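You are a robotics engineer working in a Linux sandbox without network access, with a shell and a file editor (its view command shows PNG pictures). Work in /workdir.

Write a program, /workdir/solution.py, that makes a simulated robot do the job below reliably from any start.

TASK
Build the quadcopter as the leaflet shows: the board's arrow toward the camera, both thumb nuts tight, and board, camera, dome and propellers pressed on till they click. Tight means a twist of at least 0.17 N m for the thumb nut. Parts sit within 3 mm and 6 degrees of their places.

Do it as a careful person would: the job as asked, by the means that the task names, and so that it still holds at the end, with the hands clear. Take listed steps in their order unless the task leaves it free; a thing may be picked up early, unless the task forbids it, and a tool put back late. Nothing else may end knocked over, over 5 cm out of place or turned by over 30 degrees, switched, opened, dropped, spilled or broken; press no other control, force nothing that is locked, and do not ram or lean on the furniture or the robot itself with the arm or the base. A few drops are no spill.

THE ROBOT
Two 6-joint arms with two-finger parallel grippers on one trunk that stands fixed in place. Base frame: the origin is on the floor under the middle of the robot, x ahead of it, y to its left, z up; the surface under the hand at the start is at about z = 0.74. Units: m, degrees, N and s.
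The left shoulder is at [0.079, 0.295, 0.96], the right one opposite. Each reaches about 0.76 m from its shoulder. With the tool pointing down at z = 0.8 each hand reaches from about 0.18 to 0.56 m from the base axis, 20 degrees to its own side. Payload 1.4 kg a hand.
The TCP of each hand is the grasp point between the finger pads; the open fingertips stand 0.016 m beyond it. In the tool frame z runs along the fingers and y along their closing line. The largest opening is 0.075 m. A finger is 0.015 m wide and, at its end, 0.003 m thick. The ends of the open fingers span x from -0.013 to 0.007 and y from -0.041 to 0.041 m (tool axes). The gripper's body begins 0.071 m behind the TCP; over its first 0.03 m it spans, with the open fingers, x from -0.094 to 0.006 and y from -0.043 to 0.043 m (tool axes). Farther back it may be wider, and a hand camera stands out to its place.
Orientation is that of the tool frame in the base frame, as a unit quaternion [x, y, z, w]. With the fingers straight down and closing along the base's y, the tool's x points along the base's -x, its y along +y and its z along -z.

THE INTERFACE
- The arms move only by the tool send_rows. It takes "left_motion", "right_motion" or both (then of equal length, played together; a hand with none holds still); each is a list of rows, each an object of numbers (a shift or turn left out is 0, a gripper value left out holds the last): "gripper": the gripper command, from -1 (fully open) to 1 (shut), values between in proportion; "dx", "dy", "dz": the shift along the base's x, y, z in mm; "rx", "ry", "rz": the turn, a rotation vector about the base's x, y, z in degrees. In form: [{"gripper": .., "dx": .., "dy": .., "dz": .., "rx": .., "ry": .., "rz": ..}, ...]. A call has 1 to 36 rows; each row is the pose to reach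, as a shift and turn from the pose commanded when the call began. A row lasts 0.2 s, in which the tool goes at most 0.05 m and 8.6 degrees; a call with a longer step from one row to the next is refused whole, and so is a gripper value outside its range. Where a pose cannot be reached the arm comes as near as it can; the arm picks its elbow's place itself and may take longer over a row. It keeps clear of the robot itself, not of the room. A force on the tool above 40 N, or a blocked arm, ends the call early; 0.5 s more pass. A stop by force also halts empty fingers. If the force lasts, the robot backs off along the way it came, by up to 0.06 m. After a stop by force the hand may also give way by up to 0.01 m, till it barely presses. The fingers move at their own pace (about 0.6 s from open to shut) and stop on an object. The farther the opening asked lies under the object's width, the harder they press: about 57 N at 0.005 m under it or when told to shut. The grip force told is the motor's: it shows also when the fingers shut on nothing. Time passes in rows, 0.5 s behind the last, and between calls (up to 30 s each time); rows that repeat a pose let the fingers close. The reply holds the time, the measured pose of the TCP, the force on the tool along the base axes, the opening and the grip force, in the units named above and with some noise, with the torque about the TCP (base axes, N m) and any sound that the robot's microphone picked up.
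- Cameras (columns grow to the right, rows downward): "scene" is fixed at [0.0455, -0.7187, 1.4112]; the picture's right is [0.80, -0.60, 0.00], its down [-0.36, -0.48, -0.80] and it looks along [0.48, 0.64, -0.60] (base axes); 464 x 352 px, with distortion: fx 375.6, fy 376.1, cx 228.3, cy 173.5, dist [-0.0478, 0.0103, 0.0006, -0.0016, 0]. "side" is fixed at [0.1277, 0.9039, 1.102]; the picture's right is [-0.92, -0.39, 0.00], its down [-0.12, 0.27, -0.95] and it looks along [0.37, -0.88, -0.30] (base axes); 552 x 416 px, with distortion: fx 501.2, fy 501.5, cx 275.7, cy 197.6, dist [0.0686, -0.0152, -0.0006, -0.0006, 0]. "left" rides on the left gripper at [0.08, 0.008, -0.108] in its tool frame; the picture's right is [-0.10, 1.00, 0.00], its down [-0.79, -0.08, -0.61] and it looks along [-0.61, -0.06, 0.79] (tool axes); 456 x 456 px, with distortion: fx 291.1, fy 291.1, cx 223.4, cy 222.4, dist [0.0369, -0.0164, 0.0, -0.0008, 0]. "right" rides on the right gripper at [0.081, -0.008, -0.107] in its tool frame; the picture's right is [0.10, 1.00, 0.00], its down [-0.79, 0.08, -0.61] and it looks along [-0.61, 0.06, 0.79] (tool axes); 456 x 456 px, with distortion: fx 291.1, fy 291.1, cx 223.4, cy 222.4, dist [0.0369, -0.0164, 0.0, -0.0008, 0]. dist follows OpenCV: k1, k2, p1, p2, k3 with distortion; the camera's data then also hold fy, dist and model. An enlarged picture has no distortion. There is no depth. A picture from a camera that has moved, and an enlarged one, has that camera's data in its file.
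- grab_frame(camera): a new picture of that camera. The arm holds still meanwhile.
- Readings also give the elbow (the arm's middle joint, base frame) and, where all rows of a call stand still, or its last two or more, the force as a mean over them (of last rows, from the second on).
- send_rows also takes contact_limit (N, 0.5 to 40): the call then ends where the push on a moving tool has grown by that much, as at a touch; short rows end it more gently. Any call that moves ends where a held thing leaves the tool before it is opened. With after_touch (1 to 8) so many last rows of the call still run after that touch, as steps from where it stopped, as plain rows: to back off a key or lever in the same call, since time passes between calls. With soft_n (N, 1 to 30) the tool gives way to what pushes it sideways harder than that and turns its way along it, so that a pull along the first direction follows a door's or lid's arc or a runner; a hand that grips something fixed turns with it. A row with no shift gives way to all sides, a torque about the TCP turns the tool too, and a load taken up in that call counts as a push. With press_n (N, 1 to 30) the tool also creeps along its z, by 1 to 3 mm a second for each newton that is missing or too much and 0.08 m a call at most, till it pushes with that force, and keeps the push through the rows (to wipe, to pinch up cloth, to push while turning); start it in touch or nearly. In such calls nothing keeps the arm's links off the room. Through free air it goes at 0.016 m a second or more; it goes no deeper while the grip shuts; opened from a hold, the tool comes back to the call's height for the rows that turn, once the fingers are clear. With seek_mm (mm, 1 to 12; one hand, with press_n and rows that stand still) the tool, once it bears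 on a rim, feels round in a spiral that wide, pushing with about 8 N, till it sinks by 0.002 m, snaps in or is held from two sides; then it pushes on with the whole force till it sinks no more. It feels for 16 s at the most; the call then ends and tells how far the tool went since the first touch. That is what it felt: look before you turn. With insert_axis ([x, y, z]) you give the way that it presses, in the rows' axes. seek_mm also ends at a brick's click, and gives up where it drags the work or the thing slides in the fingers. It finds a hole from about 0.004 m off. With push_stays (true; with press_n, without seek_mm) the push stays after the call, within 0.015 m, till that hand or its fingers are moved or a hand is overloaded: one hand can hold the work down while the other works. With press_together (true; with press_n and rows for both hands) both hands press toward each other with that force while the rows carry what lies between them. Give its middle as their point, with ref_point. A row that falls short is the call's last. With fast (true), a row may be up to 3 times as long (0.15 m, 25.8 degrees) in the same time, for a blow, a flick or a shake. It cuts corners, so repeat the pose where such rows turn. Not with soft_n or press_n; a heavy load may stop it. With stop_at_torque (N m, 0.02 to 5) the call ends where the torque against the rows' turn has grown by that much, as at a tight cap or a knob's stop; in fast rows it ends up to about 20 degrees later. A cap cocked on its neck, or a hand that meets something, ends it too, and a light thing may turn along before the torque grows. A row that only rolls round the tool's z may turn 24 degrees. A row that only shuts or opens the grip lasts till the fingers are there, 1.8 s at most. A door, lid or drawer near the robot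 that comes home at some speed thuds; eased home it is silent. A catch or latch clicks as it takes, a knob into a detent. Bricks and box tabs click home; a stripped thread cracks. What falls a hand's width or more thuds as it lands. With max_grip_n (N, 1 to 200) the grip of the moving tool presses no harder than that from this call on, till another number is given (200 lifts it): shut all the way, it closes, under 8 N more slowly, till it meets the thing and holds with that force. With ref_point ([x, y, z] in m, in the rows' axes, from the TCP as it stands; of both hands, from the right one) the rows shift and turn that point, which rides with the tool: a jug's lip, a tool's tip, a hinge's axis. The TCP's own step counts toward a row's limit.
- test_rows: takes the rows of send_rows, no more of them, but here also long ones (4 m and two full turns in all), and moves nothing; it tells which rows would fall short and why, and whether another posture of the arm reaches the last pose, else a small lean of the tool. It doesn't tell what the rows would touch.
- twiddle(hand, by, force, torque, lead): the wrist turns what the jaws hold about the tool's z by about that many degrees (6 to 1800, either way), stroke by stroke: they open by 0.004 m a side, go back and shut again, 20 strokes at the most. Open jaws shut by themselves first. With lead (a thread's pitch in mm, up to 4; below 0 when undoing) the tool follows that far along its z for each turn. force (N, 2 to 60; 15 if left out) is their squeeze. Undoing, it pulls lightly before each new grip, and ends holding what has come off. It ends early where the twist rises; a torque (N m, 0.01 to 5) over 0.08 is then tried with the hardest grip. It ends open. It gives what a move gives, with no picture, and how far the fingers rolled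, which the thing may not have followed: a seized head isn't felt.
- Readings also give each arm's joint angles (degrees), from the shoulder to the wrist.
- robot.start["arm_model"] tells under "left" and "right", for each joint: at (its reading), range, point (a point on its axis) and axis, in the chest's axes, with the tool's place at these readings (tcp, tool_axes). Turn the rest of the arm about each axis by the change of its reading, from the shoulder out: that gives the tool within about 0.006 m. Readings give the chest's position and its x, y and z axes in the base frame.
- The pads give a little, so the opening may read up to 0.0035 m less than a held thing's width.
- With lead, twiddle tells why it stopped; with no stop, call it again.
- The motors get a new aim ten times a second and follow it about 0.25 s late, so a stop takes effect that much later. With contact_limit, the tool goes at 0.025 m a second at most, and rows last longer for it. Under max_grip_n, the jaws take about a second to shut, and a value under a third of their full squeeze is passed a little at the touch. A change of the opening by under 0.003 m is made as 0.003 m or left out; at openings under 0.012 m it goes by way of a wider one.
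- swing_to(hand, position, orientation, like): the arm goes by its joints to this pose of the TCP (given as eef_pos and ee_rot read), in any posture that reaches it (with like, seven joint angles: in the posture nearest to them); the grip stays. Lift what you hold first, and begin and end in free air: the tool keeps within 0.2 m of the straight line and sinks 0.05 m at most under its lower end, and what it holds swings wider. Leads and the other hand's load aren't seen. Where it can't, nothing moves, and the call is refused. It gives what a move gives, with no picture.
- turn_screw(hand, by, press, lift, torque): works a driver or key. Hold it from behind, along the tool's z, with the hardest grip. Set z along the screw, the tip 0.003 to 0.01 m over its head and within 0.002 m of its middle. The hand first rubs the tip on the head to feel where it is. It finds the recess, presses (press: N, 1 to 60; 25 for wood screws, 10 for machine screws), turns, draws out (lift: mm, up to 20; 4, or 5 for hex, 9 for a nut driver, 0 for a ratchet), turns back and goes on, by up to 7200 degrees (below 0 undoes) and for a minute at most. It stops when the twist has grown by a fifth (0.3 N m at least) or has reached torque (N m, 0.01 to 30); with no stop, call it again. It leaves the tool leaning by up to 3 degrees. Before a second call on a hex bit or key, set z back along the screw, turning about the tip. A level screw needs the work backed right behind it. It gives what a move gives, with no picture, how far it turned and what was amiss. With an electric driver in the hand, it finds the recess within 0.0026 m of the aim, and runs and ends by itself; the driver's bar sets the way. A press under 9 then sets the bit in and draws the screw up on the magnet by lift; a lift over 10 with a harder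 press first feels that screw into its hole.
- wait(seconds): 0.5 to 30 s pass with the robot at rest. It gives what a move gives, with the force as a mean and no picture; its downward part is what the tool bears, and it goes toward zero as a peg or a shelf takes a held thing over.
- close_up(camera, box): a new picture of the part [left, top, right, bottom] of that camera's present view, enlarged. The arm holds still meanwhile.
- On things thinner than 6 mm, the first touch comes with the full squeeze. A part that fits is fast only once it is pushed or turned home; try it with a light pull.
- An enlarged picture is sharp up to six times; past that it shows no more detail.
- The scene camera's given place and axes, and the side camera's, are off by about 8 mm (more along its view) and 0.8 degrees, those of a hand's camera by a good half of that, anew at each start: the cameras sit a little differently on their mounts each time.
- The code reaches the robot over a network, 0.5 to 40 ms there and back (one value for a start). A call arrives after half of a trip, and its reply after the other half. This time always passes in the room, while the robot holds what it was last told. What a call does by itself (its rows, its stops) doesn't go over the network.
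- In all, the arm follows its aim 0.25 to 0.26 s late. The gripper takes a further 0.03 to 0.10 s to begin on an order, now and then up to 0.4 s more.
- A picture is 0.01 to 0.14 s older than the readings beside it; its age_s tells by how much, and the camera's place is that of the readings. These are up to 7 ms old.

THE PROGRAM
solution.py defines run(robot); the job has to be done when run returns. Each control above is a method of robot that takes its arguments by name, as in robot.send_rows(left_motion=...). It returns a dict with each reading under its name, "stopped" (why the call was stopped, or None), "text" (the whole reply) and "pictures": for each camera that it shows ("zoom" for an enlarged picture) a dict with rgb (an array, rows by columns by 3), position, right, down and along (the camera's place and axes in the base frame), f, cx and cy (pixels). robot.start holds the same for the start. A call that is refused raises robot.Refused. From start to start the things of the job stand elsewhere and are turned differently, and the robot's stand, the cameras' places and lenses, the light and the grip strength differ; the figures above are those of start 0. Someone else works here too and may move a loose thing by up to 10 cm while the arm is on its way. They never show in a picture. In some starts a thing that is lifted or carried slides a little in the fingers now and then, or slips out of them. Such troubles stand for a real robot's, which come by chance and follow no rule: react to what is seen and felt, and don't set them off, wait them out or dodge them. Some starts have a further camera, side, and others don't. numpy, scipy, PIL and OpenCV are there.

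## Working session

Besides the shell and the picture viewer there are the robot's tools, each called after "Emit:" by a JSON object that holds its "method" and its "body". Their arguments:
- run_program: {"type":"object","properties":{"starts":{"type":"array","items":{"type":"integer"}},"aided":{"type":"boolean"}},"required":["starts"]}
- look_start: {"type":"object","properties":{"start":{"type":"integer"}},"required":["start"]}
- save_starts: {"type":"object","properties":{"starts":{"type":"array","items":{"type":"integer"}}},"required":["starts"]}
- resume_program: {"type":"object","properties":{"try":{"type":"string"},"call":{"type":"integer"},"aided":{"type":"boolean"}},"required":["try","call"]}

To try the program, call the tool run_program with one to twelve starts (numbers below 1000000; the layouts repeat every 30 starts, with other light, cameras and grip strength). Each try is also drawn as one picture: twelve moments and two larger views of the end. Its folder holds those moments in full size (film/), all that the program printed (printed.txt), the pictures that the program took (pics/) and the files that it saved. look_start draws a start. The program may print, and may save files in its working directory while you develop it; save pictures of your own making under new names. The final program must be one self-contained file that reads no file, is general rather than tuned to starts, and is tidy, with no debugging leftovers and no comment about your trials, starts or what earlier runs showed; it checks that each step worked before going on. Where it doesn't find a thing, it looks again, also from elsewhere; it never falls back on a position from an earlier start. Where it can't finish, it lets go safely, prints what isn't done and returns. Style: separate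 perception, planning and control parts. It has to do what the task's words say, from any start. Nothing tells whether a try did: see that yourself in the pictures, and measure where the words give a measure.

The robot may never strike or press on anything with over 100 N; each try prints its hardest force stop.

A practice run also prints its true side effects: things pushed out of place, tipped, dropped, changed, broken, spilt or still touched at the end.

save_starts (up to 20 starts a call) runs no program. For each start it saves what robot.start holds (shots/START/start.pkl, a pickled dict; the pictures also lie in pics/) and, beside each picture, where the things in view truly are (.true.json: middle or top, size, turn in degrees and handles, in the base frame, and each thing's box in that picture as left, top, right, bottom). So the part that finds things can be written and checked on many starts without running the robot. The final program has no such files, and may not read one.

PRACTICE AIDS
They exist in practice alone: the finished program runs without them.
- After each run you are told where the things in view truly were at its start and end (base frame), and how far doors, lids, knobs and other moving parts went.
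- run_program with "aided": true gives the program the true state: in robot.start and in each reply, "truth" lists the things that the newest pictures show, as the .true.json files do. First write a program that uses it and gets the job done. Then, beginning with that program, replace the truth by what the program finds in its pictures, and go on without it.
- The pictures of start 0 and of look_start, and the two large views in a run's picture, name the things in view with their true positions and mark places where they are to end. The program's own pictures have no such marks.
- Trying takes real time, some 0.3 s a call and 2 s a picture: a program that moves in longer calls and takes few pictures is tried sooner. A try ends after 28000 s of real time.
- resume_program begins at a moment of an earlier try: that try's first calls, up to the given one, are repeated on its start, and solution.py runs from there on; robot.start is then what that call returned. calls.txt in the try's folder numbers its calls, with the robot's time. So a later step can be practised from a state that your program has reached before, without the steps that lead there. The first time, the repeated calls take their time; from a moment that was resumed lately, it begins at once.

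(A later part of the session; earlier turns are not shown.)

```bash
cd /workdir; sed -n 330,600p src/h_plan.py
```

```text
    def _shunned(self, hand, part, tools):
        """The cost of tool poses on a part for being like those with which a hand has failed there."""
        return sum(1.5 * (np.sum(tools[..., :3, :3] * failure.tool[:3, :3], axis=(-2, -1)) > 2.97)
                   for failure in self.failures if failure.part is part and failure.hand is hand)

    def direct(self, part, goals, steepest, watched=None):
        """The best move of a part to any of some poses, with the tool tilted by no more than steepest; or None.

        A part that is to be watched on the way should lie neither beyond the hand's camera nor behind the fingers.
        """
        room, best = self.room(part), None
        grips, hands = self._takes(room, part)
        for hand, takes in hands.items():
            usable = np.nonzero(np.isfinite(takes) & (steepness(grips.tools) <= steepest))[0]
            usable = usable[np.argsort(takes[usable])[:60]]
            for goal in goals if len(usable) else ():
                tools = goal @ grips.tools[usable]
                costs = takes[usable] + room.costs(hand, tools, grips.widths[usable] + 2 * LEAVE_GAP)
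                if watched:
                    ahead = np.sum((watched.T[:3, 3] - tools[:, :3, 3]) * tools[:, :3, 0], axis=1)
                    costs += np.maximum(np.where(ahead > 0, 150, 30) * (np.abs(ahead) - 0.07), 0)
                k = usable[np.argmin(costs)]
                if costs.min() < (best.cost if best else np.inf):
                    best = Move(costs.min(), hand, part, grips.tools[k], grips.widths[k], goal)
        return best

    def can_take(self, move):
        """Whether the hand of a move can still come down on its part."""
        room, opening = self.room(move.part, under_way=True), move.width + 2 * TAKE_GAP - 2 * MM
        return np.isfinite(room.costs(move.hand, (move.part.T @ move.tool)[None], opening)[0])

    def can_leave(self, move, goal):
        """Suits a move to how its part now lies in the fingers, and tells whether there is room at the goal."""
        room = self.room(move.part)
        held = self._takes(room, move.part, None if move.seat else goal)[0]
        costs = held.costs + room.costs(move.hand, goal @ held.tools, held.widths + 2 * LEAVE_GAP - 2 * MM)
        if not np.isfinite(costs).any():
            return False
        move.tool = held.tools[np.argmin(costs)]
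        return not self.blockers(move.part, goal)

    def blockers(self, part, goal):
        """The loose parts that lie where a part is to go."""
        needed = Relief.of_table([(part.model, goal)]).grown(4 * MM)
        return [other for other in self.in_zone(needed) if other is not part]

    def under_holder(self, move):
        """The loose parts that are in the way of the other hand when it holds the hub down for a move."""
        holder = next(hand for hand in self.scene.hands if hand is not move.hand)
        cloud = gripper_cloud((self.scene.hub.T @ holding_down(holder))[None], 0)
        return [part for part in self.scene.those('loose') if part.kind not in ('hub', 'camera')
                and Relief.of_table([(part.model, part.T)]).grown(10 * MM).clearance(cloud)[0] < 6 * MM]

    def centring(self, arm):
        """The best grip that shuts on a mounted arm's motor from both sides of the arm; or None."""
        grips, room = self.grips['arm'], self.room(arm)
        grips = grips.only((np.abs(grips.tools[:, 1, 1]) > 0.99) & (grips.widths > 0.025))
        moves = [Move(cost, hand, arm, tool, width, arm.T) for hand in self.scene.hands for cost, tool, width
                 in zip(grips.costs + room.costs(hand, arm.T @ grips.tools, grips.widths + 2 * TAKE_GAP),
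                        grips.tools, grips.widths) if np.isfinite(cost)]
        return min(moves, key=lambda move: move.cost, default=None)

    def pushing(self, part):
        """The best way to set the shut fingertips on top of a part; or None."""
        top = (0, 0, part.model.corners[:, 2].max())
        tools = np.array([aimed(top, heading) @ place(-PINCH[0], 0, -16 * MM) for heading in ANY])
        room = self.room(part)
        moves = [Move(cost, hand, part, tool, 0, part.T) for hand in self.scene.hands
                 for cost, tool in zip(room.costs(hand, part.T @ tools, 0), tools) if np.isfinite(cost)]
        return min(moves, key=lambda move: move.cost, default=None)

    def onward(self, hand, seats):
        """Where to go with a part that is still held after a setback: on to its place if it can, else aside."""
        part, hub, move = hand.held, self.scene.hub, None
        hand.balks += 1
        if hand.balks < 3:
            move = (self.direct(hub, [self.site], 50) if part is hub else
                    self._seating([(seat, part) for seat in seats if str(seat) == str(part) and not seat.part], 26))
        return move or self.aside(part)

    def clear(self, parts, lane=None):
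        """A move that sets one of some parts aside, and not into a lane; or None."""
        return next(filter(None, (self.aside(part, lane=lane) for part in parts)), None)

    def rake(self, part):
        """The best stroke of the shut fingertips that draws a part to where it can be gripped; or None."""
        room, grips, moves = self.room(part), self.grips[part.kind], []
        anyhow = {hand: grips.costs for hand in self.scene.hands}
        for hand in self.scene.hands:
            toward, best = unit((hand.linkage.foot - part.middle) * (1, 1, 0)), {}
            found = [hook for hook in hooks(part, toward) if hand.gauge.margin(hook[0]) > 0]
            costs = room.costs(hand, np.array([tool for tool, _, _ in found]), 0) if found else []
            for (tool, spot, own_cost), cost in zip(found, costs):
                key = tuple(np.rint(spot[:2] / 0.01))
                cost += own_cost + self._shunned(hand, part, inv(part.T) @ tool)
                if cost < best.get(key, (np.inf,))[0]:
                    best[key] = cost, tool, spot
            for cost, tool, spot in best.values():
                for count, T in zip(range(1, 10), slide(part, spot, 0.01 * toward)):
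                    stroke, corners = (0.01 * count + 0.007) * toward, apply(T, part.model.corners)
                    if (room.margins[1].under(corners).max() > TABLE or abs(yaw_of(inv(part.T) @ T)) > 40
                            or np.isinf(room.costs(hand, pose(None, stroke) @ tool, 0)[0])):
                        break
                    taking = self._cheapest(room, T @ grips.tools, grips.widths + 2 * TAKE_GAP, anyhow)[0]
                    moves.append(Move(cost + 0.1 * count + taking, hand, part, inv(part.T) @ tool, 0, T, stroke))
        return min((move for move in moves if np.isfinite(move.cost)), key=lambda move: move.cost, default=None)

    def uncover(self, part):
        """A move toward getting at a part that can't be gripped: it clears the way to it, or rakes it nearer."""
        offset = min((hand.linkage.foot - part.middle for hand in self.scene.hands), key=length)
        extent = (-110, 130, -110, 110) if part.fallen else (-50, 190, -65, 65)
        lane = Relief.of_table([(Model([box(*extent, 0, 90, 'grey')]),
                                 place(*part.middle[:2], TABLE, math.degrees(math.atan2(offset[1], offset[0]))))])
        others = sorted((other for other in self.in_zone(lane) if other is not part),
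                        key=lambda other: length(other.middle - part.middle))
        tools = raised(part.T @ self.grips[part.kind].tools, 0.07)
        if part.fallen:
            return self.clear(others, lane)
        if max(hand.gauge.margin(tools).max() for hand in self.scene.hands) > 3:
            return self.clear(others, lane) or self.rake(part)
        return self.rake(part) or self.clear(others, lane)

    def site_move(self):
        """The next move toward having the hub on its site."""
        hub = self.scene.hub
        return (self.clear(self.in_zone(self.zone(self.site, 95))) or self.direct(hub, [self.site], 24)
                or self.direct(hub, [self.site], 48) or self.clear(self.in_zone(self.zone(self.site)))
                or self.aside(hub, [self.site], 48) or self.uncover(hub))

    def next_move(self, seats):
        """The best move that fills one of the seats, or else one that prepares for it; None if there is neither."""
        hub, site = self.scene.hub, self.site if self.site is not None else self.choose_site()
        move = self.clear([part for part in self.scene.parts if part.askew and part is not hub])
        if move:
            return move
        off_site = length(hub.T[:2, 3] - site[:2, 3]) > 0.015 or abs(wrap(yaw_of(inv(site) @ hub.T))) > 8
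        if not self.scene.those('mounted', 'arm') and (off_site or self.overhang(hub.T, 6) > self.overhang(site, 12)):
            return self.site_move()
        self.site = hub.T
        pairs = [(seat, part) for seat in seats for part in self.scene.those('loose', seat.kind, seat.colour)
                 if not self.blockers(part, seat.T)]
        in_the_way = self.in_zone(self.zone(self.scene.hub.T))
        if seats[0].kind not in ('camera', 'board'):
            far = self.cut_off()
            move = (self.clear([part for part in in_the_way if part.kind != seats[0].kind] + far)
                    or next(filter(None, map(self.uncover, far)), None))
            if move:
                return move
        for steepest in (16, 24):
            move = self._seating(pairs, steepest)
            if move:
                return move.part.kind == 'camera' and self.clear(self.under_holder(move)) or move
            for part in in_the_way + [part for _, part in pairs]:
                goals = [T for seat, same in pairs if same is part for T in seat.poses()[:4]]
                move = self.aside(part, goals, steepest)
                if move:
                    return move
        return next(filter(None, map(self.uncover, dict.fromkeys([part for _, part in pairs] + in_the_way))), None)

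    def _seating(self, pairs, steepest):
        """The best move of a part straight into a seat, among some pairs of a seat and a part; or None."""
        moves = []
        for seat, part in pairs:
            move = None if self.blockers(part, seat.T) else self.direct(part, seat.poses(), steepest, seat.parent)
            if move:
                move.seat = seat
                moves.append(move)
        return min(moves, key=lambda move: move.cost, default=None)

    def zone(self, site, radius=None):
        """A relief of the room that the quadcopter needs at a site; with a radius, of that for the hub alone."""
        solids = [prism(circle(0, 0, radius or 105), 0, 90, 'grey')]
        if radius is None:
            solids += [prism(circle(REACH, 0, 72), 0, 90, 'grey').turned(yaw) for yaw in ARM_COLOURS]
        return Relief.of_table([(Model(solids), site)])

    def in_zone(self, zone):
        return [part for part in self.scene.those('loose') if part.kind != 'hub'
                and zone.under(apply(part.T, part.model.corners)).max() > TABLE]

    def overhang(self, site, radius):
        """The share of some circles (mm) round the motors that is not over the bare table with the hub at a site."""
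        rims = [(x * MM, y * MM, 0) for motor in circle(0, 0, REACH, 4, 45) for x, y in circle(*motor, radius, 12)]
        return np.mean(self.unknown.under(apply(site, rims)) > TABLE)

    def choose_site(self):
        """A place for the hub, near the robot with its mast away from it, for which little must be cleared.

        The arms rest on the pods under their motors, so these have to stand on the table.
        """
        def cost(site):
            return (len(self.in_zone(self.zone(site))) + len(self.in_zone(self.zone(site, 95))) + 20 * abs(site[1, 3])
                    + (site[0, 3] / 0.355) ** 10 + 300 * self.overhang(site, 14) + 10 * self.overhang(site, 25))

        self.site = min((place(x, y, TABLE, -90) for x in np.arange(0.355, 0.43, 0.01)
                         for y in (-0.04, -0.02, 0, 0.02, 0.04)), key=cost)
        return self.site

    def aside(self, part, goals=(), steepest=0, lane=None):
        """The best move of a part to a free place off the site, from which it can then go on to one of the goals.

        A fallen part is stood up there if that can be done, and else laid on a side from which it can be done next.
        """
        room, grips, hands = self.room(part), self.grips[part.kind], self.scene.hands
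        onward = {hand: grips.costs for hand in hands}
        if len(goals) and not part.fallen:
            costs = np.where(steepness(grips.tools) <= steepest, grips.costs, np.inf)
            onward = {hand: costs + np.min([room.costs(hand, goal @ grips.tools, grips.widths + 2 * LEAVE_GAP)
                                            for goal in goals], axis=0) for hand in hands}
        move = self._lay(room, part, part.lies[0], lane, grips, onward)
        for lie in part.lies[1:-1] if part.fallen or part.state == 'held' else ():
            if move is None:
                grips = Grips.of_loose(part, fallen_holds(part.kind), lie).slanted(part.lies[0])
                move = self._lay(room, part, lie, lane, grips, {hand: grips.costs for hand in hands})
        return move

    def _places(self, room, part, lie, lane):
        """The poses in which a part may lie free of other things, the best first, and their costs."""
        taken = (room.relief.heights > TABLE) | (self.zone(self.site).heights > TABLE)
        taken |= cv2.resize(self.unknown.heights, taken.shape[::-1], interpolation=cv2.INTER_NEAREST) > TABLE
        if lane is not None:
            taken |= lane.heights > TABLE
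        space = copy.copy(room.relief)
        space.heights = cv2.distanceTransform((~taken).astype(np.uint8), cv2.DIST_L2, 3) * space.cell
        yaws = range(0, 360, 30 if part.period or part.fallen or part.state == 'held' else 360)
        points = itertools.product(np.arange(0.23, 0.6, 0.02), np.arange(-0.54, 0.55, 0.02))
        spots = np.reshape([place(x, y, TABLE, yaw) for x, y in points if space.under(np.array([x, y])) > 0.02
                            for yaw in yaws], (-1, 4, 4))
        covered = footprint(part, lie) @ spots[:, :2, :2].transpose(0, 2, 1) + spots[:, None, :2, 3]
        gaps = space.under(covered).min(axis=1)
        costs = 60 * np.maximum(0.035 - gaps, 0) + 2 * np.linalg.norm(spots[:, :2, 3] - part.T[:2, 3], axis=1)
        for failure in self.failures:
            costs += 4 * (np.linalg.norm(spots[:, :2, 3] - failure.goal[:2, 3], axis=1) < 0.03)
        order = np.array([k for k in np.argsort(costs) if gaps[k] > 0.008], int)
        return spots[order] @ lie, costs[order]

    def _lay(self, room, part, lie, lane, grips, onward):
        """The best move of a part to a free place, given the grips for taking it again and their later costs."""
        later = room if part.kind == 'hub' else self.room(part, more=[(FINISHED, self.site)])
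        (held, takes), (spots, crowding) = self._takes(room, part, lie), self._places(room, part, lie, lane)
        reached, best = np.zeros(len(spots), bool), None
        for hand, costs in takes.items():
            for k in [k for k in np.argsort(costs)[:24] if np.isfinite(costs[k])]:
                reached |= hand.gauge.margin(spots @ held.tools[k]) > 5
        for index in np.nonzero(reached)[0][:400] if len(grips.picks) else ():
            cost, hand, k = self._cheapest(room, spots[index] @ held.tools, held.widths + 2 * LEAVE_GAP, takes)
            cost += crowding[index]
            if cost < (best.cost if best else np.inf):
                cost += self._cheapest(later, spots[index] @ grips.picks, grips.widths + 2 * TAKE_GAP, onward)[0]
                if cost < (best.cost if best else np.inf):
                    best = Move(cost, hand, part, held.picks[k], held.widths[k], spots[index])
        return best

    @staticmethod
    def _cheapest(room, tools, openings, other_costs):
        """The least cost of some tool poses, given what each costs elsewhere, with its hand and its index."""
        options = []
        for hand, before in other_costs.items():
            ks = np.argsort(np.where(hand.gauge.margin(tools) > 0, before, np.inf))[:8]
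            total = before[ks] + room.costs(hand, tools[ks], openings[ks])
            options.append((total.min(), hand, ks[np.argmin(total)]))
        return min(options, key=lambda option: option[0])
```

```bash
cd /workdir; cat src/g_scene.py
```

```text
# ======================================================================================
# Perception: finding and following the parts
# ======================================================================================

HUES = ('red', 'orange', 'yellow', 'green', 'teal', 'blue', 'purple')
# What gives a part away: the pixels' class, their middle on the part and their radius (mm), and their least area (cm²).
TELLTALES = {'grey hub': ('dark', (0, 0, 10), 65, 45), 'black plate': ('dark', (0, 0, 8), 45, 25),
             'teal battery': ('teal', (0, 0, 25), 40, 7), 'red arm': ('red', (-20, 0, 18), 55, 6),
             'white arm': ('dark', (0, 0, 33), 16, 0.4), 'yellow guard': ('yellow', (16, 0, 10), 55, 3),
             'blue prop': ('blue', (0, 0, 7), 50, 2.5), 'orange prop': ('orange', (0, 0, 7), 50, 2.5),
             'green board': ('green', (0, 0, 10), 22, 2.5), 'red camera': ('red', (0, 0, 18), 15, 1.3),
             'purple nut': ('purple', (0, 0, 18), 14, 1), 'white dome': ('faint', (0, 0, 8), 26, 0.8)}
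WHITE_BODY = ('faint', (-25, 0, 15), 50, 1.5)
# The map of the table: its cells' size and their middles, with rows along x and columns along y.
CELL = 4 * MM
GRID = np.stack(np.meshgrid(np.arange(0.1, 0.86, CELL), np.arange(-0.76, 0.76, CELL), [TABLE], indexing='ij'),
                axis=-1)[:, :, 0].astype(np.float32)
# The share of a model's edges that must show in a picture: to find a part, to follow one, and to do so with more signs.
FOUND, FOLLOWED, FAINT = 0.62, 0.5, 0.38
# The parts whose outline is much the same after a quarter turn.
SQUARISH = ('hub', 'board', 'camera')
# The parts that have no play on the hub once they are fastened.
FIRM = ('camera', 'board', 'nut', 'dome')


def white_of(rgb):
    """The table top's colour, from a picture that is mostly of the table."""
    pixels = rgb[:300:3, ::3].reshape(-1, 3).astype(float)
    brightness = pixels.sum(axis=1)
    return np.median(pixels[brightness > np.percentile(brightness, 75)], axis=0)


def colour_masks(view):
    """Which pixels have each of the kit's hues, are dark, or look like the table: with faint edges, or plain."""
    features = view.smooth(0.8)
    chroma = np.linalg.norm(features[..., 1:], axis=2) / (features[..., 0] + 0.08)
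    hues = unit((np.array([COLOURS[hue] for hue in HUES]) @ TO_FEATURE.T)[:, 1:])
    nearest = np.argmax(features[..., 1:] @ hues.T, axis=2)
    masks = {hue: (nearest == k) & (chroma > 0.55) for k, hue in enumerate(HUES)}
    masks['dark'] = (chroma <= 0.55) & (features[..., 0] < 0.5)
    masks['table'] = (chroma < 0.16) & (features[..., 0] > 0.55)
    steepness = np.hypot(*(cv2.Sobel(view.smooth(1.2)[..., 0], cv2.CV_32F, a, 1 - a) / 8 for a in (0, 1)))
    masks['faint'] = (steepness > 0.014) & (cv2.erode(masks['table'].astype(np.uint8), np.ones((3, 3))) > 0)
    masks['plain'] = masks['table'] & (cv2.dilate((steepness > 0.018).astype(np.uint8), disc(4)) == 0)
    return masks


def disc(radius):
    return cv2.getStructuringElement(cv2.MORPH_ELLIPSE, (2 * radius + 1,) * 2)


def silhouette(view, bodies, grow=0):
    mask = np.zeros(view.size[::-1], np.uint8)
    for model, T in bodies:
        pixels = np.clip(view.pixels(apply(T, model.corners)), -5000, 5000).round().astype(np.int32)
        for hull in model.hulls(pixels):
            cv2.fillConvexPoly(mask, cv2.convexHull(hull), 1)
    return cv2.dilate(mask, disc(grow)) > 0


def frame_of(view, model, T):
    """The corners of the pixel box round a model."""
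    pixels = view.pixels(apply(T, model.corners))
    return pixels.min(axis=0), pixels.max(axis=0)


def colour_match(view, model, T, others):
    """The share of a model's visible surface that has about the colour it should have, and the share in view."""
    low, high = frame_of(view, model, T)
    xs, ys = (np.linspace(a, b, 28) for a, b in zip(low, high))
    pixels = np.stack(np.meshgrid(xs, ys), axis=-1).reshape(-1, 2)
    own = np.isfinite(model.cast(T, view.rays(pixels))[0])
    pixels = pixels[own & view.holds(pixels)]
    _, body, expected, _ = cast_all([(model, T), *others], view.rays(pixels))
    if np.sum(body == 0) < 5:
        return 0.0, 0.0
    column, row = pixels[body == 0].round().astype(int).T
    found, expected = view.smooth(0.8)[row, column], expected[body == 0]
    tints = [f[:, 1:] / (f[:, :1] + 0.15) for f in (found, expected)]
    alike = np.linalg.norm(tints[0] - tints[1], axis=1) < 0.25 + 0.5 * np.linalg.norm(tints[1], axis=1)
    ratio = (found[:, 0] + 0.1) / (expected[:, 0] + 0.1)
    return float(np.mean(alike & (ratio > 0.5) & (ratio < 1.9))), float(len(found) / own.sum())


def convincing(view, model, others, fit, second):
    """Whether a fit shows its model: by its edges alone, or else by its colours and a second fit that agrees."""
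    return fit.score > FOLLOWED or (fit.score > FAINT and length((second.T - fit.T)[:3, 3]) < 1.5 * MM
                                    and colour_match(view, model, fit.T, others)[0] > 0.5)


def from_above(view, camera, masks, height):
    """Masks of a view laid on the map, as if all that they show were at one height over the table."""
    seen = apply(inv(camera), GRID + (0, 0, height))
    pixels = np.where((np.linalg.norm(seen, axis=2) < 0.62)[..., None], view.pixels(seen), -9).astype(np.float32)
    return cv2.remap(np.dstack(masks).astype(np.float32), pixels, None, cv2.INTER_LINEAR)


class Scene:
    """Keeps track of the kit's parts through the pictures of the hand cameras."""

    def __init__(self, hands):
        self.hands = hands
        self.parts = [Part(kind, colour) for kind, colour, count in KIT for _ in range(count)]
        self.hub, self.belief = self.parts[0], Belief(hands, self.parts)
        self.glimpses, self.hints, self.bare = [], {str(part): [] for part in self.parts}, None

    def those(self, state=None, kind=None, colour=None):
        return [part for part in self.parts if state in (None, part.state) and kind in (None, part.kind)
                and colour in (None, part.colour)]

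    def whole(self, part):
        """The model of a part with all that is mounted on it."""
        return part.model.joined([(p.model, inv(part.T) @ p.T) for p in self.parts if p.rides_on(part)])

    def calibrate(self, hand):
        """Finds the table's colour in a hand's camera, and where that camera truly sits, from the fingers in it."""
        picture = hand.picture()
        hand.white = white_of(picture['rgb'])
        views = [View(picture, hand.white), View(hand.picture([88, 130, 368, 410]), hand.white)]
        fingers, told, carry = gripper_model(hand.opening), inv(hand.told_mount), adjoint(hand.told_mount)
        T = shift_into_place(views[0], fingers, told, [], 36).T
        fit = refine(views, fingers, T, carry @ spread(4, 0.3) @ carry.T, (), (12, 12, 6, 3), told)
        log('calibrate', hand.name, fit.score, twist_of(told @ inv(fit.T)) / U, hand.white)
        if fit.score > FOUND:
            hand.mount = inv(fit.T)
        return fit.score > FOUND

    def _around(self, hand, view, without=(), riders=False):
        """The gripper and the parts that may show in a view, as models with their poses in the camera."""
        bodies, to_camera = [(gripper_model(hand.opening), inv(hand.mount))], inv(hand.T @ hand.mount)
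        bodies += [(gripper_model(other.opening), to_camera @ other.T) for other in self.hands
                   if other is not hand and length(other.T[:3, 3] - hand.T[:3, 3]) < 0.3]
        for part in self.parts:
            left_out = any(part is other or (riders and part.rides_on(other)) for other in without)
            if part.state != 'unseen' and not left_out and not (part.rides_on(self.hub) and self.hub.state == 'unseen'):
                T = to_camera @ part.T
                low, high = frame_of(view, part.model, T)
                if T[2, 3] > 0.02 and np.all(high > 0) and np.all(low < view.size):
                    bodies.append((part.model, T))
        return bodies

    def _view(self, hand):
        hand.view = View(hand.picture(), hand.white)
        self.belief.note_move(hand)
        return hand.view

    def _zoom(self, hand, model, T, least=0.1):
        """An enlarged view, at least that many metres wide, of a model that is at T in a hand's camera."""
        low, high = (np.clip(corner, 0, hand.view.size) for corner in frame_of(hand.view, model, T))
        side = int(np.clip(max(*(high - low) + 24, least * hand.view.f / T[2, 3]), 76, hand.view.size.min()))
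        left, top = np.clip((low + high - side) / 2, 0, hand.view.size - side).astype(int).tolist()
        view = View(hand.picture([left, top, left + side, top + side]), hand.white)
        self.belief.note_move(hand)
        return view

    def look(self, hand):
        """Takes a picture, follows the loose parts in it, and searches it for those that are missing."""
        view = self._view(hand)
        eye = (hand.T @ hand.mount)[:3, 3]
        loose = sorted(self.those('loose'), key=lambda part: length(part.T[:3, 3] - eye))
        if not any([self._follow(hand, view, part) for part in loose]) and len(loose) > len(self.those('loose')) + 1:
            # When nothing is where it should be, the picture was taken while the arm still swayed.
            for part in loose:
                part.state = 'loose'
            return
        masks = colour_masks(view)
        for kind, colour, _ in KIT:
            for part in self.those('unseen', kind, colour):
                spots = self._seeds(hand, TELLTALES[str(part)], masks, self._around(hand, view))
                if not any(self._try(hand, view, part, spot) for spot in spots):
                    break
            if not self.those('unseen', kind, colour):
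                self.hints[f'{colour} {kind}'].clear()
        if self.bare is None:
            self.glimpses.append((hand, hand.angles, masks['plain']))
        show(self, hand, view, 'look')

    def inspect(self, hand, part):
        """Looks closely at a loose or mounted part; true if it is about where it was thought to be."""
        view = self._zoom(hand, self.whole(part), self.belief.expect(hand, part)[0])
        found = self._follow(hand, view, part)
        if found:
            self._check_lie(hand, view, part)
        show(self, hand, view, 'inspect')
        return found

    def _check_lie(self, hand, view, part):
        """Tests a loose part in an enlarged view against the turns in which it looks much alike, and keeps the best.

        Only a part that has been dropped may lie any other way than upright.
        """
        turns = [T for T in part.lookalikes if part.dropped or (part.kind in SQUARISH and tilt_of(T) < 1)]
        if turns and part.state == 'loose':
            T, others = self.belief.expect(hand, part)[0], self._around(hand, view, [part], riders=True)
            scores = [refine([view], self.whole(part), T @ other, spread(2, 2), others, (12, 8, 5, 3)).score
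                      for other in turns]
            log('lie', part, tilt_of(part.T), scores[0], [(round(s, 2), round(tilt_of(part.T @ o))) for s, o in sorted(zip(scores, turns), key=lambda x: -x[0])[:6]])
            if max(scores) > scores[0] + 0.04:
                part.lie_at(part.T @ turns[np.argmax(scores)])

    def _follow(self, hand, view, part):
        """Fits a part near its expected place, and tells whether it is there; None if too little of that is in view.

        A part that is clearly not there counts as unseen again.
        """
        model, (T, covariance) = self.whole(part), self.belief.expect(hand, part)
        low, high = frame_of(view, model, T)
        if T[2, 3] < 0.02 or length(T[:3, 3]) > 0.6 or np.any(high < 0) or np.any(low > view.size):
            return None
        others, scale = self._around(hand, view, [part], riders=True), view.f / T[2, 3]
        share = colour_match(view, model, T, others)[1]
        if share < 0.2 and len(Outline(view, model, T, others)) < 100:
            return None
        reach = 3 * math.sqrt(np.linalg.eigvalsh(covariance[:3, :3])[-1]) * scale
        start = shift_into_place(view, model, T, others, reach).T if reach > 7 else T
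        fit = moved = refine([view], model, start, 2 * covariance, others, (8, 5, 3), T)
        log('follow', hand.name, part, share, reach, fit.score, fit.count, self.belief.surprise(hand, part, fit), twist_of(inv(T) @ fit.T) / U)
        if fit.count < 10:
            return None
        if fit.score < FOUND or self.belief.surprise(hand, part, fit) > 25:
            yaws = (-14, -7, 0, 7, 14) if part.period else (0,)
            start = max((shift_into_place(view, model, T @ place(yaw=yaw), others, reach + 12 * MM * scale)
                         for yaw in yaws), key=lambda trial: trial.score).T
            wider = covariance + spread((10, 10, 0.3), (0.3, 0.3, 10))
            moved = refine([view], model, start, wider, others, (10, 6, 3), T)
            log('moved?', moved.score, twist_of(inv(T) @ moved.T) / U)
            least = max(FOUND, fit.score + (0.05 if fit.score < FOUND else -0.03))
            if (share > 0.4 or moved.count > 150) and moved.score > least:
                self.belief.doubt(part.root, 10, 10)
                fit = moved
        if convincing(view, model, others, fit, moved) and self.belief.surprise(hand, part, fit) < 40:
            self.belief.update(hand, part, fit)
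            return True
        if part.state == 'loose' and share > 0.6 and length(T[:3, 3]) < 0.45:
            log('LOST', part)
            part.state = 'unseen'
        return False

    @staticmethod
    def _seeds(hand, telltale, masks, known):
        """Places on the table where pixels that no known body explains suggest a part, the likeliest first."""
        view, (name, point, radius, least) = hand.view, telltale
        unexplained = ~silhouette(view, known, 5 if name == 'faint' else 3)
        layers = from_above(view, hand.T @ hand.mount, [masks[name] & unexplained, masks['table'] & unexplained,
                                                        unexplained], point[2] * MM)
        sigma = 0.6 * radius * MM / CELL
        area = cv2.GaussianBlur(layers[..., 0], (0, 0), sigma) * 2 * math.pi * (100 * sigma * CELL) ** 2
        round_about = cv2.blur(layers, (int(2 * (radius + 25) * MM / CELL),) * 2)
        peaks = ((area == cv2.dilate(area, np.ones((int(sigma) * 2 + 1,) * 2))) & (area > least)
                 & (round_about[..., 1] > 0.25 * round_about[..., 2]))
        return GRID[peaks][np.argsort(-area[peaks])] + (0, 0, point[2] * MM)

    def _try(self, hand, view, part, spot):
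        """Tests whether a missing part stands at a spot, at any yaw, and confirms that in an enlarged picture."""
        others, camera, model = self._around(hand, view), hand.T @ hand.mount, self.whole(part)
        _, point, radius, _ = TELLTALES[str(part)]
        reach = (0.35 * radius + 9) * MM * view.f / apply(inv(camera), spot)[2]
        starts = (inv(camera) @ place(*spot, yaw) @ pose(None, -np.array(point) * MM)
                  for yaw in np.arange(0, part.period or 1, 15))
        trials = [shift_into_place(view, model, T, others[:1], reach) for T in starts]
        if max(trial.score for trial in trials) < 0.28:
            return False
        last, fits = part.local, []
        for T in (trial.T for trial in sorted(trials, key=lambda trial: -trial.score * trial.count)[:3]):
            part.local = place(*(camera @ T)[:2, 3], TABLE, yaw_of(camera @ T))
            self.belief.forget(part, 15, 10)
            prior, covariance = self.belief.expect(hand, part)
            fit = refine([view], model, T, covariance, others, (10, 6, 3), prior)
            fits.append((fit, part.local, prior, covariance))
        fit, part.local, prior, covariance = max(fits, key=lambda entry: entry[0].score)
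        colour, share = colour_match(view, model, fit.T, others)
        log('try', hand.name, part, (camera @ fit.T)[:3, 3] * 100, yaw_of(camera @ fit.T), max(t.score for t in trials), fit.score, fit.count, colour, share)
        if fit.score > 0.66 and fit.count > 15 and colour > 0.4:
            self.hints[str(part)].append((fit.score * min(fit.count, 100), part.middle))
        if fit.score > 0.56 and colour > 0.4 and share > (0.8 if part.colour == 'white' else 0.55):
            zoom = self._zoom(hand, model, fit.T)
            fit = refine([zoom], model, fit.T, covariance, others, (12, 8, 5, 3), prior)
            log('confirm', part, fit.score, fit.count, colour_match(zoom, model, fit.T, others), self.belief.surprise(hand, part, fit))
            show(self, hand, zoom, 'confirm', [(model, fit.T)])
            if fit.score > (0.55 if part.kind == 'dome' else FOUND) and self.belief.surprise(hand, part, fit) < 25:
                part.state, part.sought = 'loose', False
                self.belief.update(hand, part, fit)
                self._check_lie(hand, zoom, part)
                return True
        part.local = last
        return False

    def _guesses(self, hand, part):
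        """Poses in a hand's camera for a part that was lost: in each lie, on the table or on other things."""
        camera, masks = hand.T @ hand.mount, colour_masks(hand.view)
        for telltale in [TELLTALES[str(part)]] + [WHITE_BODY] * (str(part) == 'white arm'):
            unlike = [other for other in self.parts if telltale[0] in HUES and other.colour != part.colour]
            spots = self._seeds(hand, telltale, masks, self._around(hand, hand.view, unlike))
            nearest = sorted(spots, key=lambda spot: length(spot - part.middle))[:3]
            for spot, lie, height in itertools.product(nearest, part.lies, (0, 0.022, 0.044)):
                point, ray = apply(lie, np.array(telltale[1]) * MM), spot - camera[:3, 3]
                at = spot + ray * (TABLE + height + point[2] - spot[2]) / ray[2]
                for yaw in range(0, 360 if abs(lie[2, 2]) < 0.5 else part.period or 1, 15):
                    yield inv(camera) @ place(*at, yaw) @ pose(None, -point) @ lie

    def find_askew(self, hand, part):
        """Searches a hand's last view for a lost part that may have fallen over, or onto other things."""
        view, model, others = hand.view, part.model, self._around(hand, hand.view)
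        trials = [shift_into_place(view, model, T, others[:1], 0.03 * view.f / T[2, 3])
                  for T in self._guesses(hand, part) if T[2, 3] > 0.05]
        fits = [refine([view], model, trial.T, spread(8, 15), others, (10, 6, 4, 3))
                for trial in sorted(trials, key=lambda trial: -trial.score * trial.count ** 0.5)[:14]]
        fits = [fit for fit in fits if fit.score > FOUND and fit.count > 20
                and min(colour_match(view, model, fit.T, others)) > 0.55]
        log('askew?', part, len(trials), [round(fit.score, 2) for fit in fits])
        if fits:
            best = sorted(fits, key=lambda fit: -fit.score)[:5]
            zoom = self._zoom(hand, model, best[0].T)
            fit = max((refine([zoom], model, fit.T, spread(8, 10), others, (16, 12, 8, 5, 3)) for fit in best),
                      key=lambda fit: fit.score * min(fit.count, 60))
            T = hand.T @ hand.mount @ fit.T
            log('askew', part, fit.score, fit.count, T[:3, 3] * 100, tilt_of(T), (apply(T, model.corners)[:, 2].min() - TABLE) / MM)
            show(self, hand, zoom, 'askew', [(model, fit.T)])
            if fit.score > 0.66 and fit.count > 40 and -8 * MM < apply(T, model.corners)[:, 2].min() - TABLE < 0.06:
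                part.lie_at(T)
                part.sought = False
                self.belief.forget(part, 4, 4)

    def hint(self, part, visited):
        """The likeliest spot, away from those visited, at which a part like this seemed to show; or None."""
        taken = visited + [other.middle for other in self.those(None, part.kind) if other.state != 'unseen']
        hints = [hint for hint in self.hints[str(part)] if all(length((hint[1] - at)[:2]) > 0.035 for at in taken)]
        return max(hints, key=lambda hint: hint[0], default=(0, None))[1]

    def inspect_held(self, hand):
        """Fits the held part in the fingers; false if it should show there and does not."""
        part = hand.held
        model, T, taken = self.whole(part), inv(hand.mount) @ part.local, inv(hand.mount) @ hand.taken
        view = hand.zoom = self._zoom(hand, model, T, 0.12)
        others = self._around(hand, view, [part], riders=True)
        fit = max((refine([view], model, T, spread((1, 1, 0.3), (1, 1, 3)), others, reaches, taken)
                   for reaches in ((4, 3), (12, 8, 5, 3))), key=lambda f: f.score)
        free = refine([view], model, fit.T, spread(4, 6), others, (12, 8, 5, 3))
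        if free.score < FOUND:
            start = shift_into_place(view, model, T, others, 10 * MM * view.f / T[2, 3]).T
            free = max(free, refine([view], model, start, spread(6, 10), others, (24, 16, 10, 5, 3), T),
                       key=lambda f: f.score)
        log('held', part, fit.score, fit.count, twist_of(inv(taken) @ fit.T) / U, 'free', free.score, twist_of(inv(taken) @ free.T) / U)
        if free.score > max(FOLLOWED, fit.score + 0.06):
            fit, hand.taken = free, hand.mount @ free.T
        there = convincing(view, model, others, fit, free)
        if there:
            part.local = hand.mount @ fit.T
        show(self, hand, view, 'held')
        return there or fit.count < 10

    def inspect_target(self, hand, part):
        """Follows what the held part is to go on, in the same picture or else in its own; false if it is missed."""
        found = self._follow(hand, hand.zoom, part)
        show(self, hand, hand.zoom, 'held')
        if not found:
            self.look(hand)
            found = part.root.state != 'unseen' and self.inspect(hand, part.root) is not False
        return found

    def inspect_arms(self, hand):
        """Measures how the arms stand against the hub and what is firm on it; false if one of them does not show."""
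        hub, firm = self.hub, [part for part in self.those('mounted') if part.kind in FIRM]
        core = hub.model.joined([(part.model, part.local) for part in firm])
        self.belief.doubt(hub, 1, 2)
        view = self._zoom(hand, core, self.belief.expect(hand, hub)[0])
        others = self._around(hand, view, [hub, *firm])
        fit = refine([view], core, *self.belief.expect(hand, hub), others, (12, 8, 5, 3))
        log('CORE', hand.name, fit.score, fit.count, twist_of(inv(self.belief.expect(hand, hub)[0]) @ fit.T) / U)
        show(self, hand, view, 'core')
        if fit.score < FAINT or self.belief.surprise(hand, hub, fit) > 40:
            return False
        self.belief.update(hand, hub, fit)
        for arm in self.those('mounted', 'arm'):
            self.belief.forget(arm, 3, 2)
        return all([self.inspect(hand, arm) for arm in self.those('mounted', 'arm')])

    def misfit(self, hand, part, seat):
        """How a mounted part lies off its seat, as a twist; None if it can't be made out."""
        T = self.belief.expect(hand, part)[0]
        view = self._zoom(hand, part.model, T, 0.12)
        self._follow(hand, view, self.hub)
        T, others = self.belief.expect(hand, part)[0], self._around(hand, view, [part])
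        fit = refine([view], part.model, T, spread((0.7, 0.7, 3), (3, 3, 5)), others, (16, 10, 5, 3))
        off = twist_of(inv(self.belief.expect(hand, part.parent)[0] @ seat) @ fit.T)
        log('misfit', part, fit.score, fit.count, off / U)
        show(self, hand, view, 'seat')
        return off if fit.score > FOLLOWED else None

    def map_table(self):
        """Finds the cells of the map with plain table top or a part in them, and with nothing else above."""
        votes, own = np.zeros((3, *GRID.shape[:2])), np.zeros(GRID.shape[:2], np.uint8)
        for hand, angles, plain in self.glimpses:
            camera = hand.gauge.truly(angles)[0] @ hand.mount
            bodies = [(part.model, inv(camera) @ part.T) for part in self.those('loose')]
            bodies = [(gripper_model(WIDE), inv(hand.mount))] + [(model, T) for model, T in bodies if T[2, 3] > 0.1]
            vote = np.where(plain, 1, -1) * ~silhouette(hand.view, bodies, 9)
            votes += [from_above(hand.view, camera, [vote], height) for height in (0, 0.02, 0.04)]
        for part in self.those('loose'):
            cells = np.rint((apply(part.T, part.model.corners) - GRID[0, 0])[:, 1::-1] / CELL).astype(np.int32)
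            cv2.fillConvexPoly(own, cv2.convexHull(cells), 1)
        bare = (votes[0] > 0.3) & np.all(votes > -0.3, axis=0) | cv2.dilate(own, disc(5)) & (votes[0] > -0.3) | own
        _, labels, stats, _ = cv2.connectedComponentsWithStats(1 - cv2.morphologyEx(bare, cv2.MORPH_CLOSE, disc(2)))
        bare = ((labels == 0) | (stats[labels, cv2.CC_STAT_AREA] < 60)).astype(np.uint8)
        _, labels, stats, _ = cv2.connectedComponentsWithStats(cv2.morphologyEx(bare, cv2.MORPH_OPEN, disc(6)))
        self.bare = labels == 1 + np.argmax(stats[1:, cv2.CC_STAT_AREA])
```

```bash
cd /workdir; cat src/f_belief.py src/c_parts.py
```

```text
# ======================================================================================
# Perception: what is believed about the parts and the arms
# ======================================================================================

SOLIDS = {'hub': hub_solids, 'camera': camera_solids, 'board': board_solids, 'arm': arm_solids, 'plate': plate_solids,
          'nut': nut_solids, 'guard': guard_solids, 'prop': prop_solids, 'battery': battery_solids, 'dome': dome_solids}
KIT = [('hub', 'grey', 1), ('plate', 'black', 1), ('battery', 'teal', 1), ('arm', 'red', 2), ('arm', 'white', 2),
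       ('guard', 'yellow', 4), ('prop', 'blue', 2), ('prop', 'orange', 2), ('board', 'green', 1), ('camera', 'red', 1),
       ('nut', 'purple', 2), ('dome', 'white', 1)]
# The turn after which a part looks the same again; 0 for round ones.
PERIODS = {'plate': 180, 'battery': 180, 'prop': 180, 'nut': 0, 'dome': 0}


def lies_of(model, period):
    """The ways in which a model may lie at z = 0: upright, on a side that does not leave it too high, upside down."""
    sides = {0: [rx(90)], 180: [rx(90), ry(90)]}.get(period, [rx(90), rx(-90), ry(90), ry(-90)])
    turns = [np.eye(3), *[R for R in sides if np.ptp(model.corners @ R[2]) < 0.045], rx(180)]
    return [pose(R, (0, 0, -(model.corners @ R[2]).min())) for R in turns]


def lookalikes_of(model):
    """The quarter and half turns about a model's axis, at half its height, that leave its size much the same."""
    size = np.ptp(model.corners, axis=0)
    centre, turns = np.array([0, 0, size[2] / 2]), Rotation.create_group('O').as_matrix()
    return [pose(R, centre - R @ centre) for R in sorted(turns, key=lambda R: -np.trace(R))
            if np.abs(np.abs(R) @ size - size).max() < 8 * MM]


class Part:
    """A piece of the kit. It is 'unseen', 'loose' on the table, 'held' by a hand, or 'mounted' on another part."""

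    def __init__(self, kind, colour):
        self.kind, self.colour, self.period = kind, colour, PERIODS.get(kind, 360)
        self.model = Model(SOLIDS[kind](colour))
        self.lies, self.lookalikes = lies_of(self.model, self.period), lookalikes_of(self.model)
        self.state, self.parent, self.local = 'unseen', None, None
        self.sought = self.dropped = False

    def __str__(self):
        return f'{self.colour} {self.kind}'

    @property
    def T(self):
        return self.local if self.parent is None else self.parent.T @ self.local

    @property
    def middle(self):
        return apply(self.T, (self.model.corners.min(axis=0) + self.model.corners.max(axis=0)) / 2)

    @property
    def root(self):
        return self.parent.root if isinstance(self.parent, Part) else self

    @property
    def askew(self):
        """Whether it is loose, but does not stand upright on the table."""
        return self.state == 'loose' and (tilt_of(self.local) > 1 or self.local[2, 3] > TABLE + 1 * MM)

    @property
    def fallen(self):
        return self.state == 'loose' and tilt_of(self.local) > 20

    def lie_at(self, T):
        """Notes where it lies loose; if that is nearly upright on the table, it is taken to be so exactly."""
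        upright = tilt_of(T) < 5 and T[2, 3] < TABLE + 5 * MM
        self.state, self.parent, self.local = 'loose', None, place(*T[:2, 3], TABLE, yaw_of(T)) if upright else T

    def rides_on(self, other):
        return self.parent is other or (isinstance(self.parent, Part) and self.parent.rides_on(other))


class Belief:
    """A Kalman filter over both arms' errors and over each part's shift and turn on what carries it.

    A part that lies askew has more freedom than that, and is simply taken to be where it was last seen.
    """

    def __init__(self, hands, parts):
        sizes = [len(Gauge.DOUBT)] * len(hands) + [3] * len(parts)
        ends = np.cumsum(sizes)
        self.span = {thing: np.arange(end - size, end) for thing, size, end in zip([*hands, *parts], sizes, ends)}
        self.P = np.diag(np.r_[np.tile(Gauge.DOUBT, len(hands)), np.zeros(3 * len(parts))] ** 2)
        self.last = {hand: hand.angles for hand in hands}

    def forget(self, part, shift_mm, turn_deg):
        """Drops what is known of a part's place, but for the given doubt."""
        self.P[self.span[part], :] = self.P[:, self.span[part]] = 0
        self.doubt(part, shift_mm, turn_deg)

    def doubt(self, part, shift_mm, turn_deg):
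        span = self.span[part]
        self.P[span, span] += np.array([shift_mm * MM, shift_mm * MM, turn_deg * DEG]) ** 2

    def note_move(self, hand):
        """Lets the passing part of an arm's error fade as its joints move."""
        travel = length(hand.angles - self.last[hand])
        if travel > 0.05:
            kept, play = 0.85 * math.exp(-travel / 20), self.span[hand][Gauge.PLAY]
            hand.gauge.error[Gauge.PLAY] *= kept
            self.P[play, :] *= kept
            self.P[:, play] *= kept
            self.P[play, play] += (1 - kept ** 2) * Gauge.DOUBT[Gauge.PLAY] ** 2
            self.P[self.span[hand], self.span[hand]] += (0.01 * Gauge.DOUBT) ** 2 * min(1.0, travel / 30)
            self.last[hand] = hand.angles

    def _slopes(self, hand, part):
        """A part's pose in a hand's camera, and its twist there for each entry of the state."""
        tool, arm = hand.gauge.truly(hand.angles)
        T, slopes, link = part.T, np.zeros((6, len(self.P))), part
        slopes[:, self.span[hand]] = -adjoint(inv(T) @ tool) @ arm
        while link is not None:
            slopes[:, self.span[link]] = adjoint(inv(T) @ link.T @ pose(link.local[:3, :3].T))[:, [0, 1, 5]]
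            link = link.parent
        return inv(tool @ hand.mount) @ T, slopes

    def expect(self, hand, part):
        """Where a hand's camera should see a part, and the covariance of that."""
        T, slopes = self._slopes(hand, part)
        return T, slopes @ self.P @ slopes.T + (spread(2, 3) if part.askew else spread(0.3, 0.3))

    def _weigh(self, hand, part, fit):
        T, slopes = self._slopes(hand, part)
        covariance = np.linalg.inv(fit.information + np.linalg.inv(spread(100, 60)))
        miss = twist_of(inv(T) @ fit.T) + covariance @ fit.pull
        noise = 4 * covariance + spread(0.25, (0.4, 0.4, 0.3 if part.period else 180))
        return miss, slopes, slopes @ self.P @ slopes.T + noise + spread(2, 3) * part.askew

    def surprise(self, hand, part, fit):
        """The squared Mahalanobis distance of a fit from what was expected."""
        miss, _, total = self._weigh(hand, part, fit)
        return float(miss @ np.linalg.solve(total, miss))

    def update(self, hand, part, fit):
        if part.askew:
            part.lie_at(hand.T @ hand.mount @ fit.T)
            self.forget(part, 2, 3)
            return
        miss, slopes, total = self._weigh(hand, part, fit)
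        total = total * max(1.0, miss @ np.linalg.solve(total, miss) / 12)
        gain = np.linalg.solve(total, slopes @ self.P).T
        step, shrink = gain @ miss, gain @ slopes @ self.P
        self.P -= (shrink + shrink.T) / 2
        for thing, span in self.span.items():
            if not isinstance(thing, Part):
                thing.gauge.error += step[span]
            elif thing.state in ('loose', 'mounted'):
                dx, dy, yaw = step[span]
                thing.local = pose(turn([0, 0, yaw]) @ thing.local[:3, :3], thing.local[:3, 3] + (dx, dy, 0))
# ======================================================================================
# Perception: the kit and the gripper (mm; each part stands on z = 0)
# ======================================================================================

DECK, BEAM, PLATE, MOTOR, MAST = 10.0, 23.5, 27.5, 43.0, 60.0
STUD, REACH, MAST_AT, SOCKET_AT = 52.0, 118.0, 58.0, -57.4
# The gripper's largest opening (m).
WIDE = 0.075
ARM_COLOURS = {45: 'white', 135: 'white', 225: 'red', 315: 'red'}
PROP_COLOURS = {45: 'blue', 135: 'orange', 225: 'blue', 315: 'orange'}


def bevelled(a, b, z0, z1, cut, colour, edges):
    rings = ((cut, z0), (0, z0 + cut), (0, z1 - cut), (cut, z1))
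    return Solid([[(x, y, z) for x, y in cut_rectangle(a - d, b - d, 0.02 if d else cut)] for d, z in rings],
                 colour, edges)


def pin(x, y, radius, z0, z1, colour):
    return lathe(x, y, [(radius, z0), (radius, z1 - 1.5), (radius - 1, z1)], colour, 12, 'outline')


def tab(x0, x1, y0, y1):
    rings = ((0, DECK), (0, DECK + 3.2), (0.7, DECK + 3.9))
    return Solid([[(x, y, z) for x, y in rectangle(x0 + d, x1 - d, y0 + d, y1 - d)] for d, z in rings],
                 'black', 'outline')


def hub_solids(colour):
    solids = [prism(cut_rectangle(68, 68, 39.8), 5, DECK, colour), prism(circle(0, 0, 55, 8), 0, 5, 'black', 'none'),
              tab(-7.5, 7.5, -47.1, -45), patch([(-7.1, -27), (0, -40.2), (7.1, -27)], DECK, 'yellow'),
              lathe(0, MAST_AT, [(5.9, DECK), (5.9, MAST - 0.8), (5.1, MAST)], 'black', 16, 'outline'),
              pin(0, MAST_AT, 3, MAST, 67, 'steel')]
    for yaw, mark in ARM_COLOURS.items():
        seat = [patch(rectangle(33, 66, -8, 8), DECK, mark), pin(39, 0, 2.45, DECK, 21, 'steel'),
                pin(59, 0, 2.45, DECK, 21, 'steel')]
        solids += [solid.turned(yaw) for solid in seat] + [tab(19, 21.2, -7.5, 7.5).turned(yaw - 45)]
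    for side in (-1, 1):
        solids += [lathe(side * STUD, 0, [(5.35, DECK), (5.35, BEAM)], 'brass', 6, 'all'),
                   pin(side * STUD, 0, 2.9, BEAM, 41.8, 'steel'),
                   patch(rectangle(side * 15 - 2.5, side * 15 + 2.5, -15, 15), DECK, 'yellow'),
                   tab(side * 13.25 - 1, side * 13.25 + 1, -65.8, -47.2)]
    return solids


def arm_solids(colour):
    return [lathe(0, 0, [(20.35, 0), (20.35, BEAM)], colour, 24), box(-86, -15, -8, 8, DECK, BEAM, colour),
            box(-45.7, -15, -7.7, 7.7, 0, DECK, colour), pin(-28, 0, 1.95, BEAM, 31.8, colour),
            box(-51, -36, -2.8, 2.8, BEAM, 24.4, 'black', 'outline'),
            patch(rectangle(-51, -36, -0.8, 0.8), 24.4, 'yellow'),
            lathe(0, 0, [(13.9, BEAM), (13.9, 36.8)], 'black', 24),
            lathe(0, 0, [(13.95, 36.8), (13.95, 40.3), (12.1, MOTOR)], 'steel', 24), pin(0, 0, 2.5, MOTOR, 51, 'steel'),
            *[patch(circle(x, 0, 3, 16), BEAM, 'hole') for x in (-79, -59)],
            *[patch(circle(x, y, 2.26, 6), MOTOR, 'orange') for x, y in circle(0, 0, 8.8, 6)]]


def guard_solids(colour):
    solids = (bow(0, 14.95, 19.6, 0, 360, 0, 11.9, colour, 20) + bow(-28, 2.6, 6.6, 0, 360, 0, 4.8, colour, 12)
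              + bow(0, 56.1, 59.1, -70, 70, 21, 28, colour, 14) + [box(-23, -19, -3, 3, 0, 4.8, colour, 'outline')])
    for yaw in (-62, 0, 62):
        solids += [box(18.6, 58.9, -1.9, 1.9, 0, 3.4, colour).turned(yaw),
                   box(56.4, 58.9, -1.9, 1.9, 3.4, 21, colour).turned(yaw)]
    return solids


def plate_solids(colour):
    half = [box(42, 62, -11.9, 11.9, 0, 3.9, colour), patch(circle(STUD, 0, 3.7, 16), 3.9, 'steel'),
            box(19.4, 22.1, -40.8, 40.8, 4, 16.3, colour), box(-19.4, 19.4, 38.4, 40.8, 4, 16.3, colour)]
    return [prism(cut_rectangle(42, 44, 14), 0, 4, colour)] + half + [solid.turned(180) for solid in half]


def battery_solids(colour):
    return [bevelled(18.35, 37, 0, 30, 2.2, colour, 'outline'), patch(rectangle(-15.6, 15.6, -7.1, 7.1), 30, 'white')]


def board_solids(colour):
    rail = Solid([[(x, y, z) for x, y in rectangle(12.4, 17.9 - d, d - 17.9, 17.9 - d)]
                  for d, z in ((0.7, 0), (0, 0.7), (0, 8.7))], 'black', 'outline')
    return [box(-18, 18, -18, 18, 8.7, 10.6, colour), box(-4.6, 4.6, -4.6, 4.6, 10.6, 12, 'black'),
            prism([(-7, -7), (0, -17), (7, -7)], 10.6, 12.3, 'yellow'), rail, rail.turned(180)]


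def camera_solids(colour):
    lens = lathe(0, 0, [(7.05, 9), (7.05, 19.4), (6.4, 20)], 'black', 16).moved(pose(rx(90), (0, 0, 13 * MM)))
    return [bevelled(11, 9, 0, 24, 2, colour, 'all'), lens]


def nut_solids(colour):
    return [lathe(0, 0, [(7.45, 0), (7.45, 9)], colour), lathe(0, 0, [(12.3, 9), (12.3, 21)], colour, 24),
            patch(circle(0, 0, 4.5, 16), 21, 'black')]


def dome_solids(colour):
    return [lathe(0, 0, [(17.05, 0), (17.05, 12), (12.05, 16)], colour, 24)]


def prop_solids(colour):
    rings = [[(8.8 * math.sin(u) * math.cos(v), 1.1 * math.sin(u) * math.sin(v), 25.8 - 23.8 * math.cos(u))
              for v in np.arange(8) * math.pi / 4] for u in np.linspace(0.12, math.pi - 0.12, 9)]
    pitch = -18.8 if colour == 'blue' else 18.8
    blade = Solid(rings, colour, 'outline').moved(pose(rx(pitch) @ ry(90) @ rz(90), (0, 0, 4.9 * MM)))
    return [lathe(0, 0, [(7.5, 0), (7.5, 14), (4.5, 16)], colour), blade, blade.turned(180)]


def gripper_solids(opening):
    """The fingers at an opening (m) and the body behind them, in the tool frame."""
    half, solids = opening / MM / 2, []
    # Height, front edge, back edge, inner face and outer face of a finger.
    levels = [(-54, 8.9, -86, 3.8, 22.5), (-44.5, 6.9, -60.9, 3.25, 21.3), (-26.7, 7.1, -42.8, 1.95, 13.45),
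              (-8.9, 6.5, -24.5, 0.25, 7), (15, 6.8, -5.4, -0.05, 2.85), (16, 5.1, -3.3, 0.65, 1.6)]
    for side in (1, -1):
        rings = [[(x, y, z) for x, y in rectangle(back, front, *sorted((side * (half + inner), side * (half + outer))))]
                 for z, front, back, inner, outer in levels]
        solids += [Solid(rings[k:k + 2], 'gripper', 'outline') for k in range(len(rings) - 1)]
        solids.append(box(-94, 7, *sorted((side * (half + 3), side * (half + 23))), -62, -54, 'gripper', 'none'))
    return solids + [box(-40, 7, half - 35, half + 22, -64, -56, 'gripper', 'none'),
                     box(-94, 7, -43, 43, -101, -63, 'gripper', 'none')]


@functools.lru_cache(maxsize=8)
def gripper_model(opening):
    return Model(gripper_solids(opening))
```

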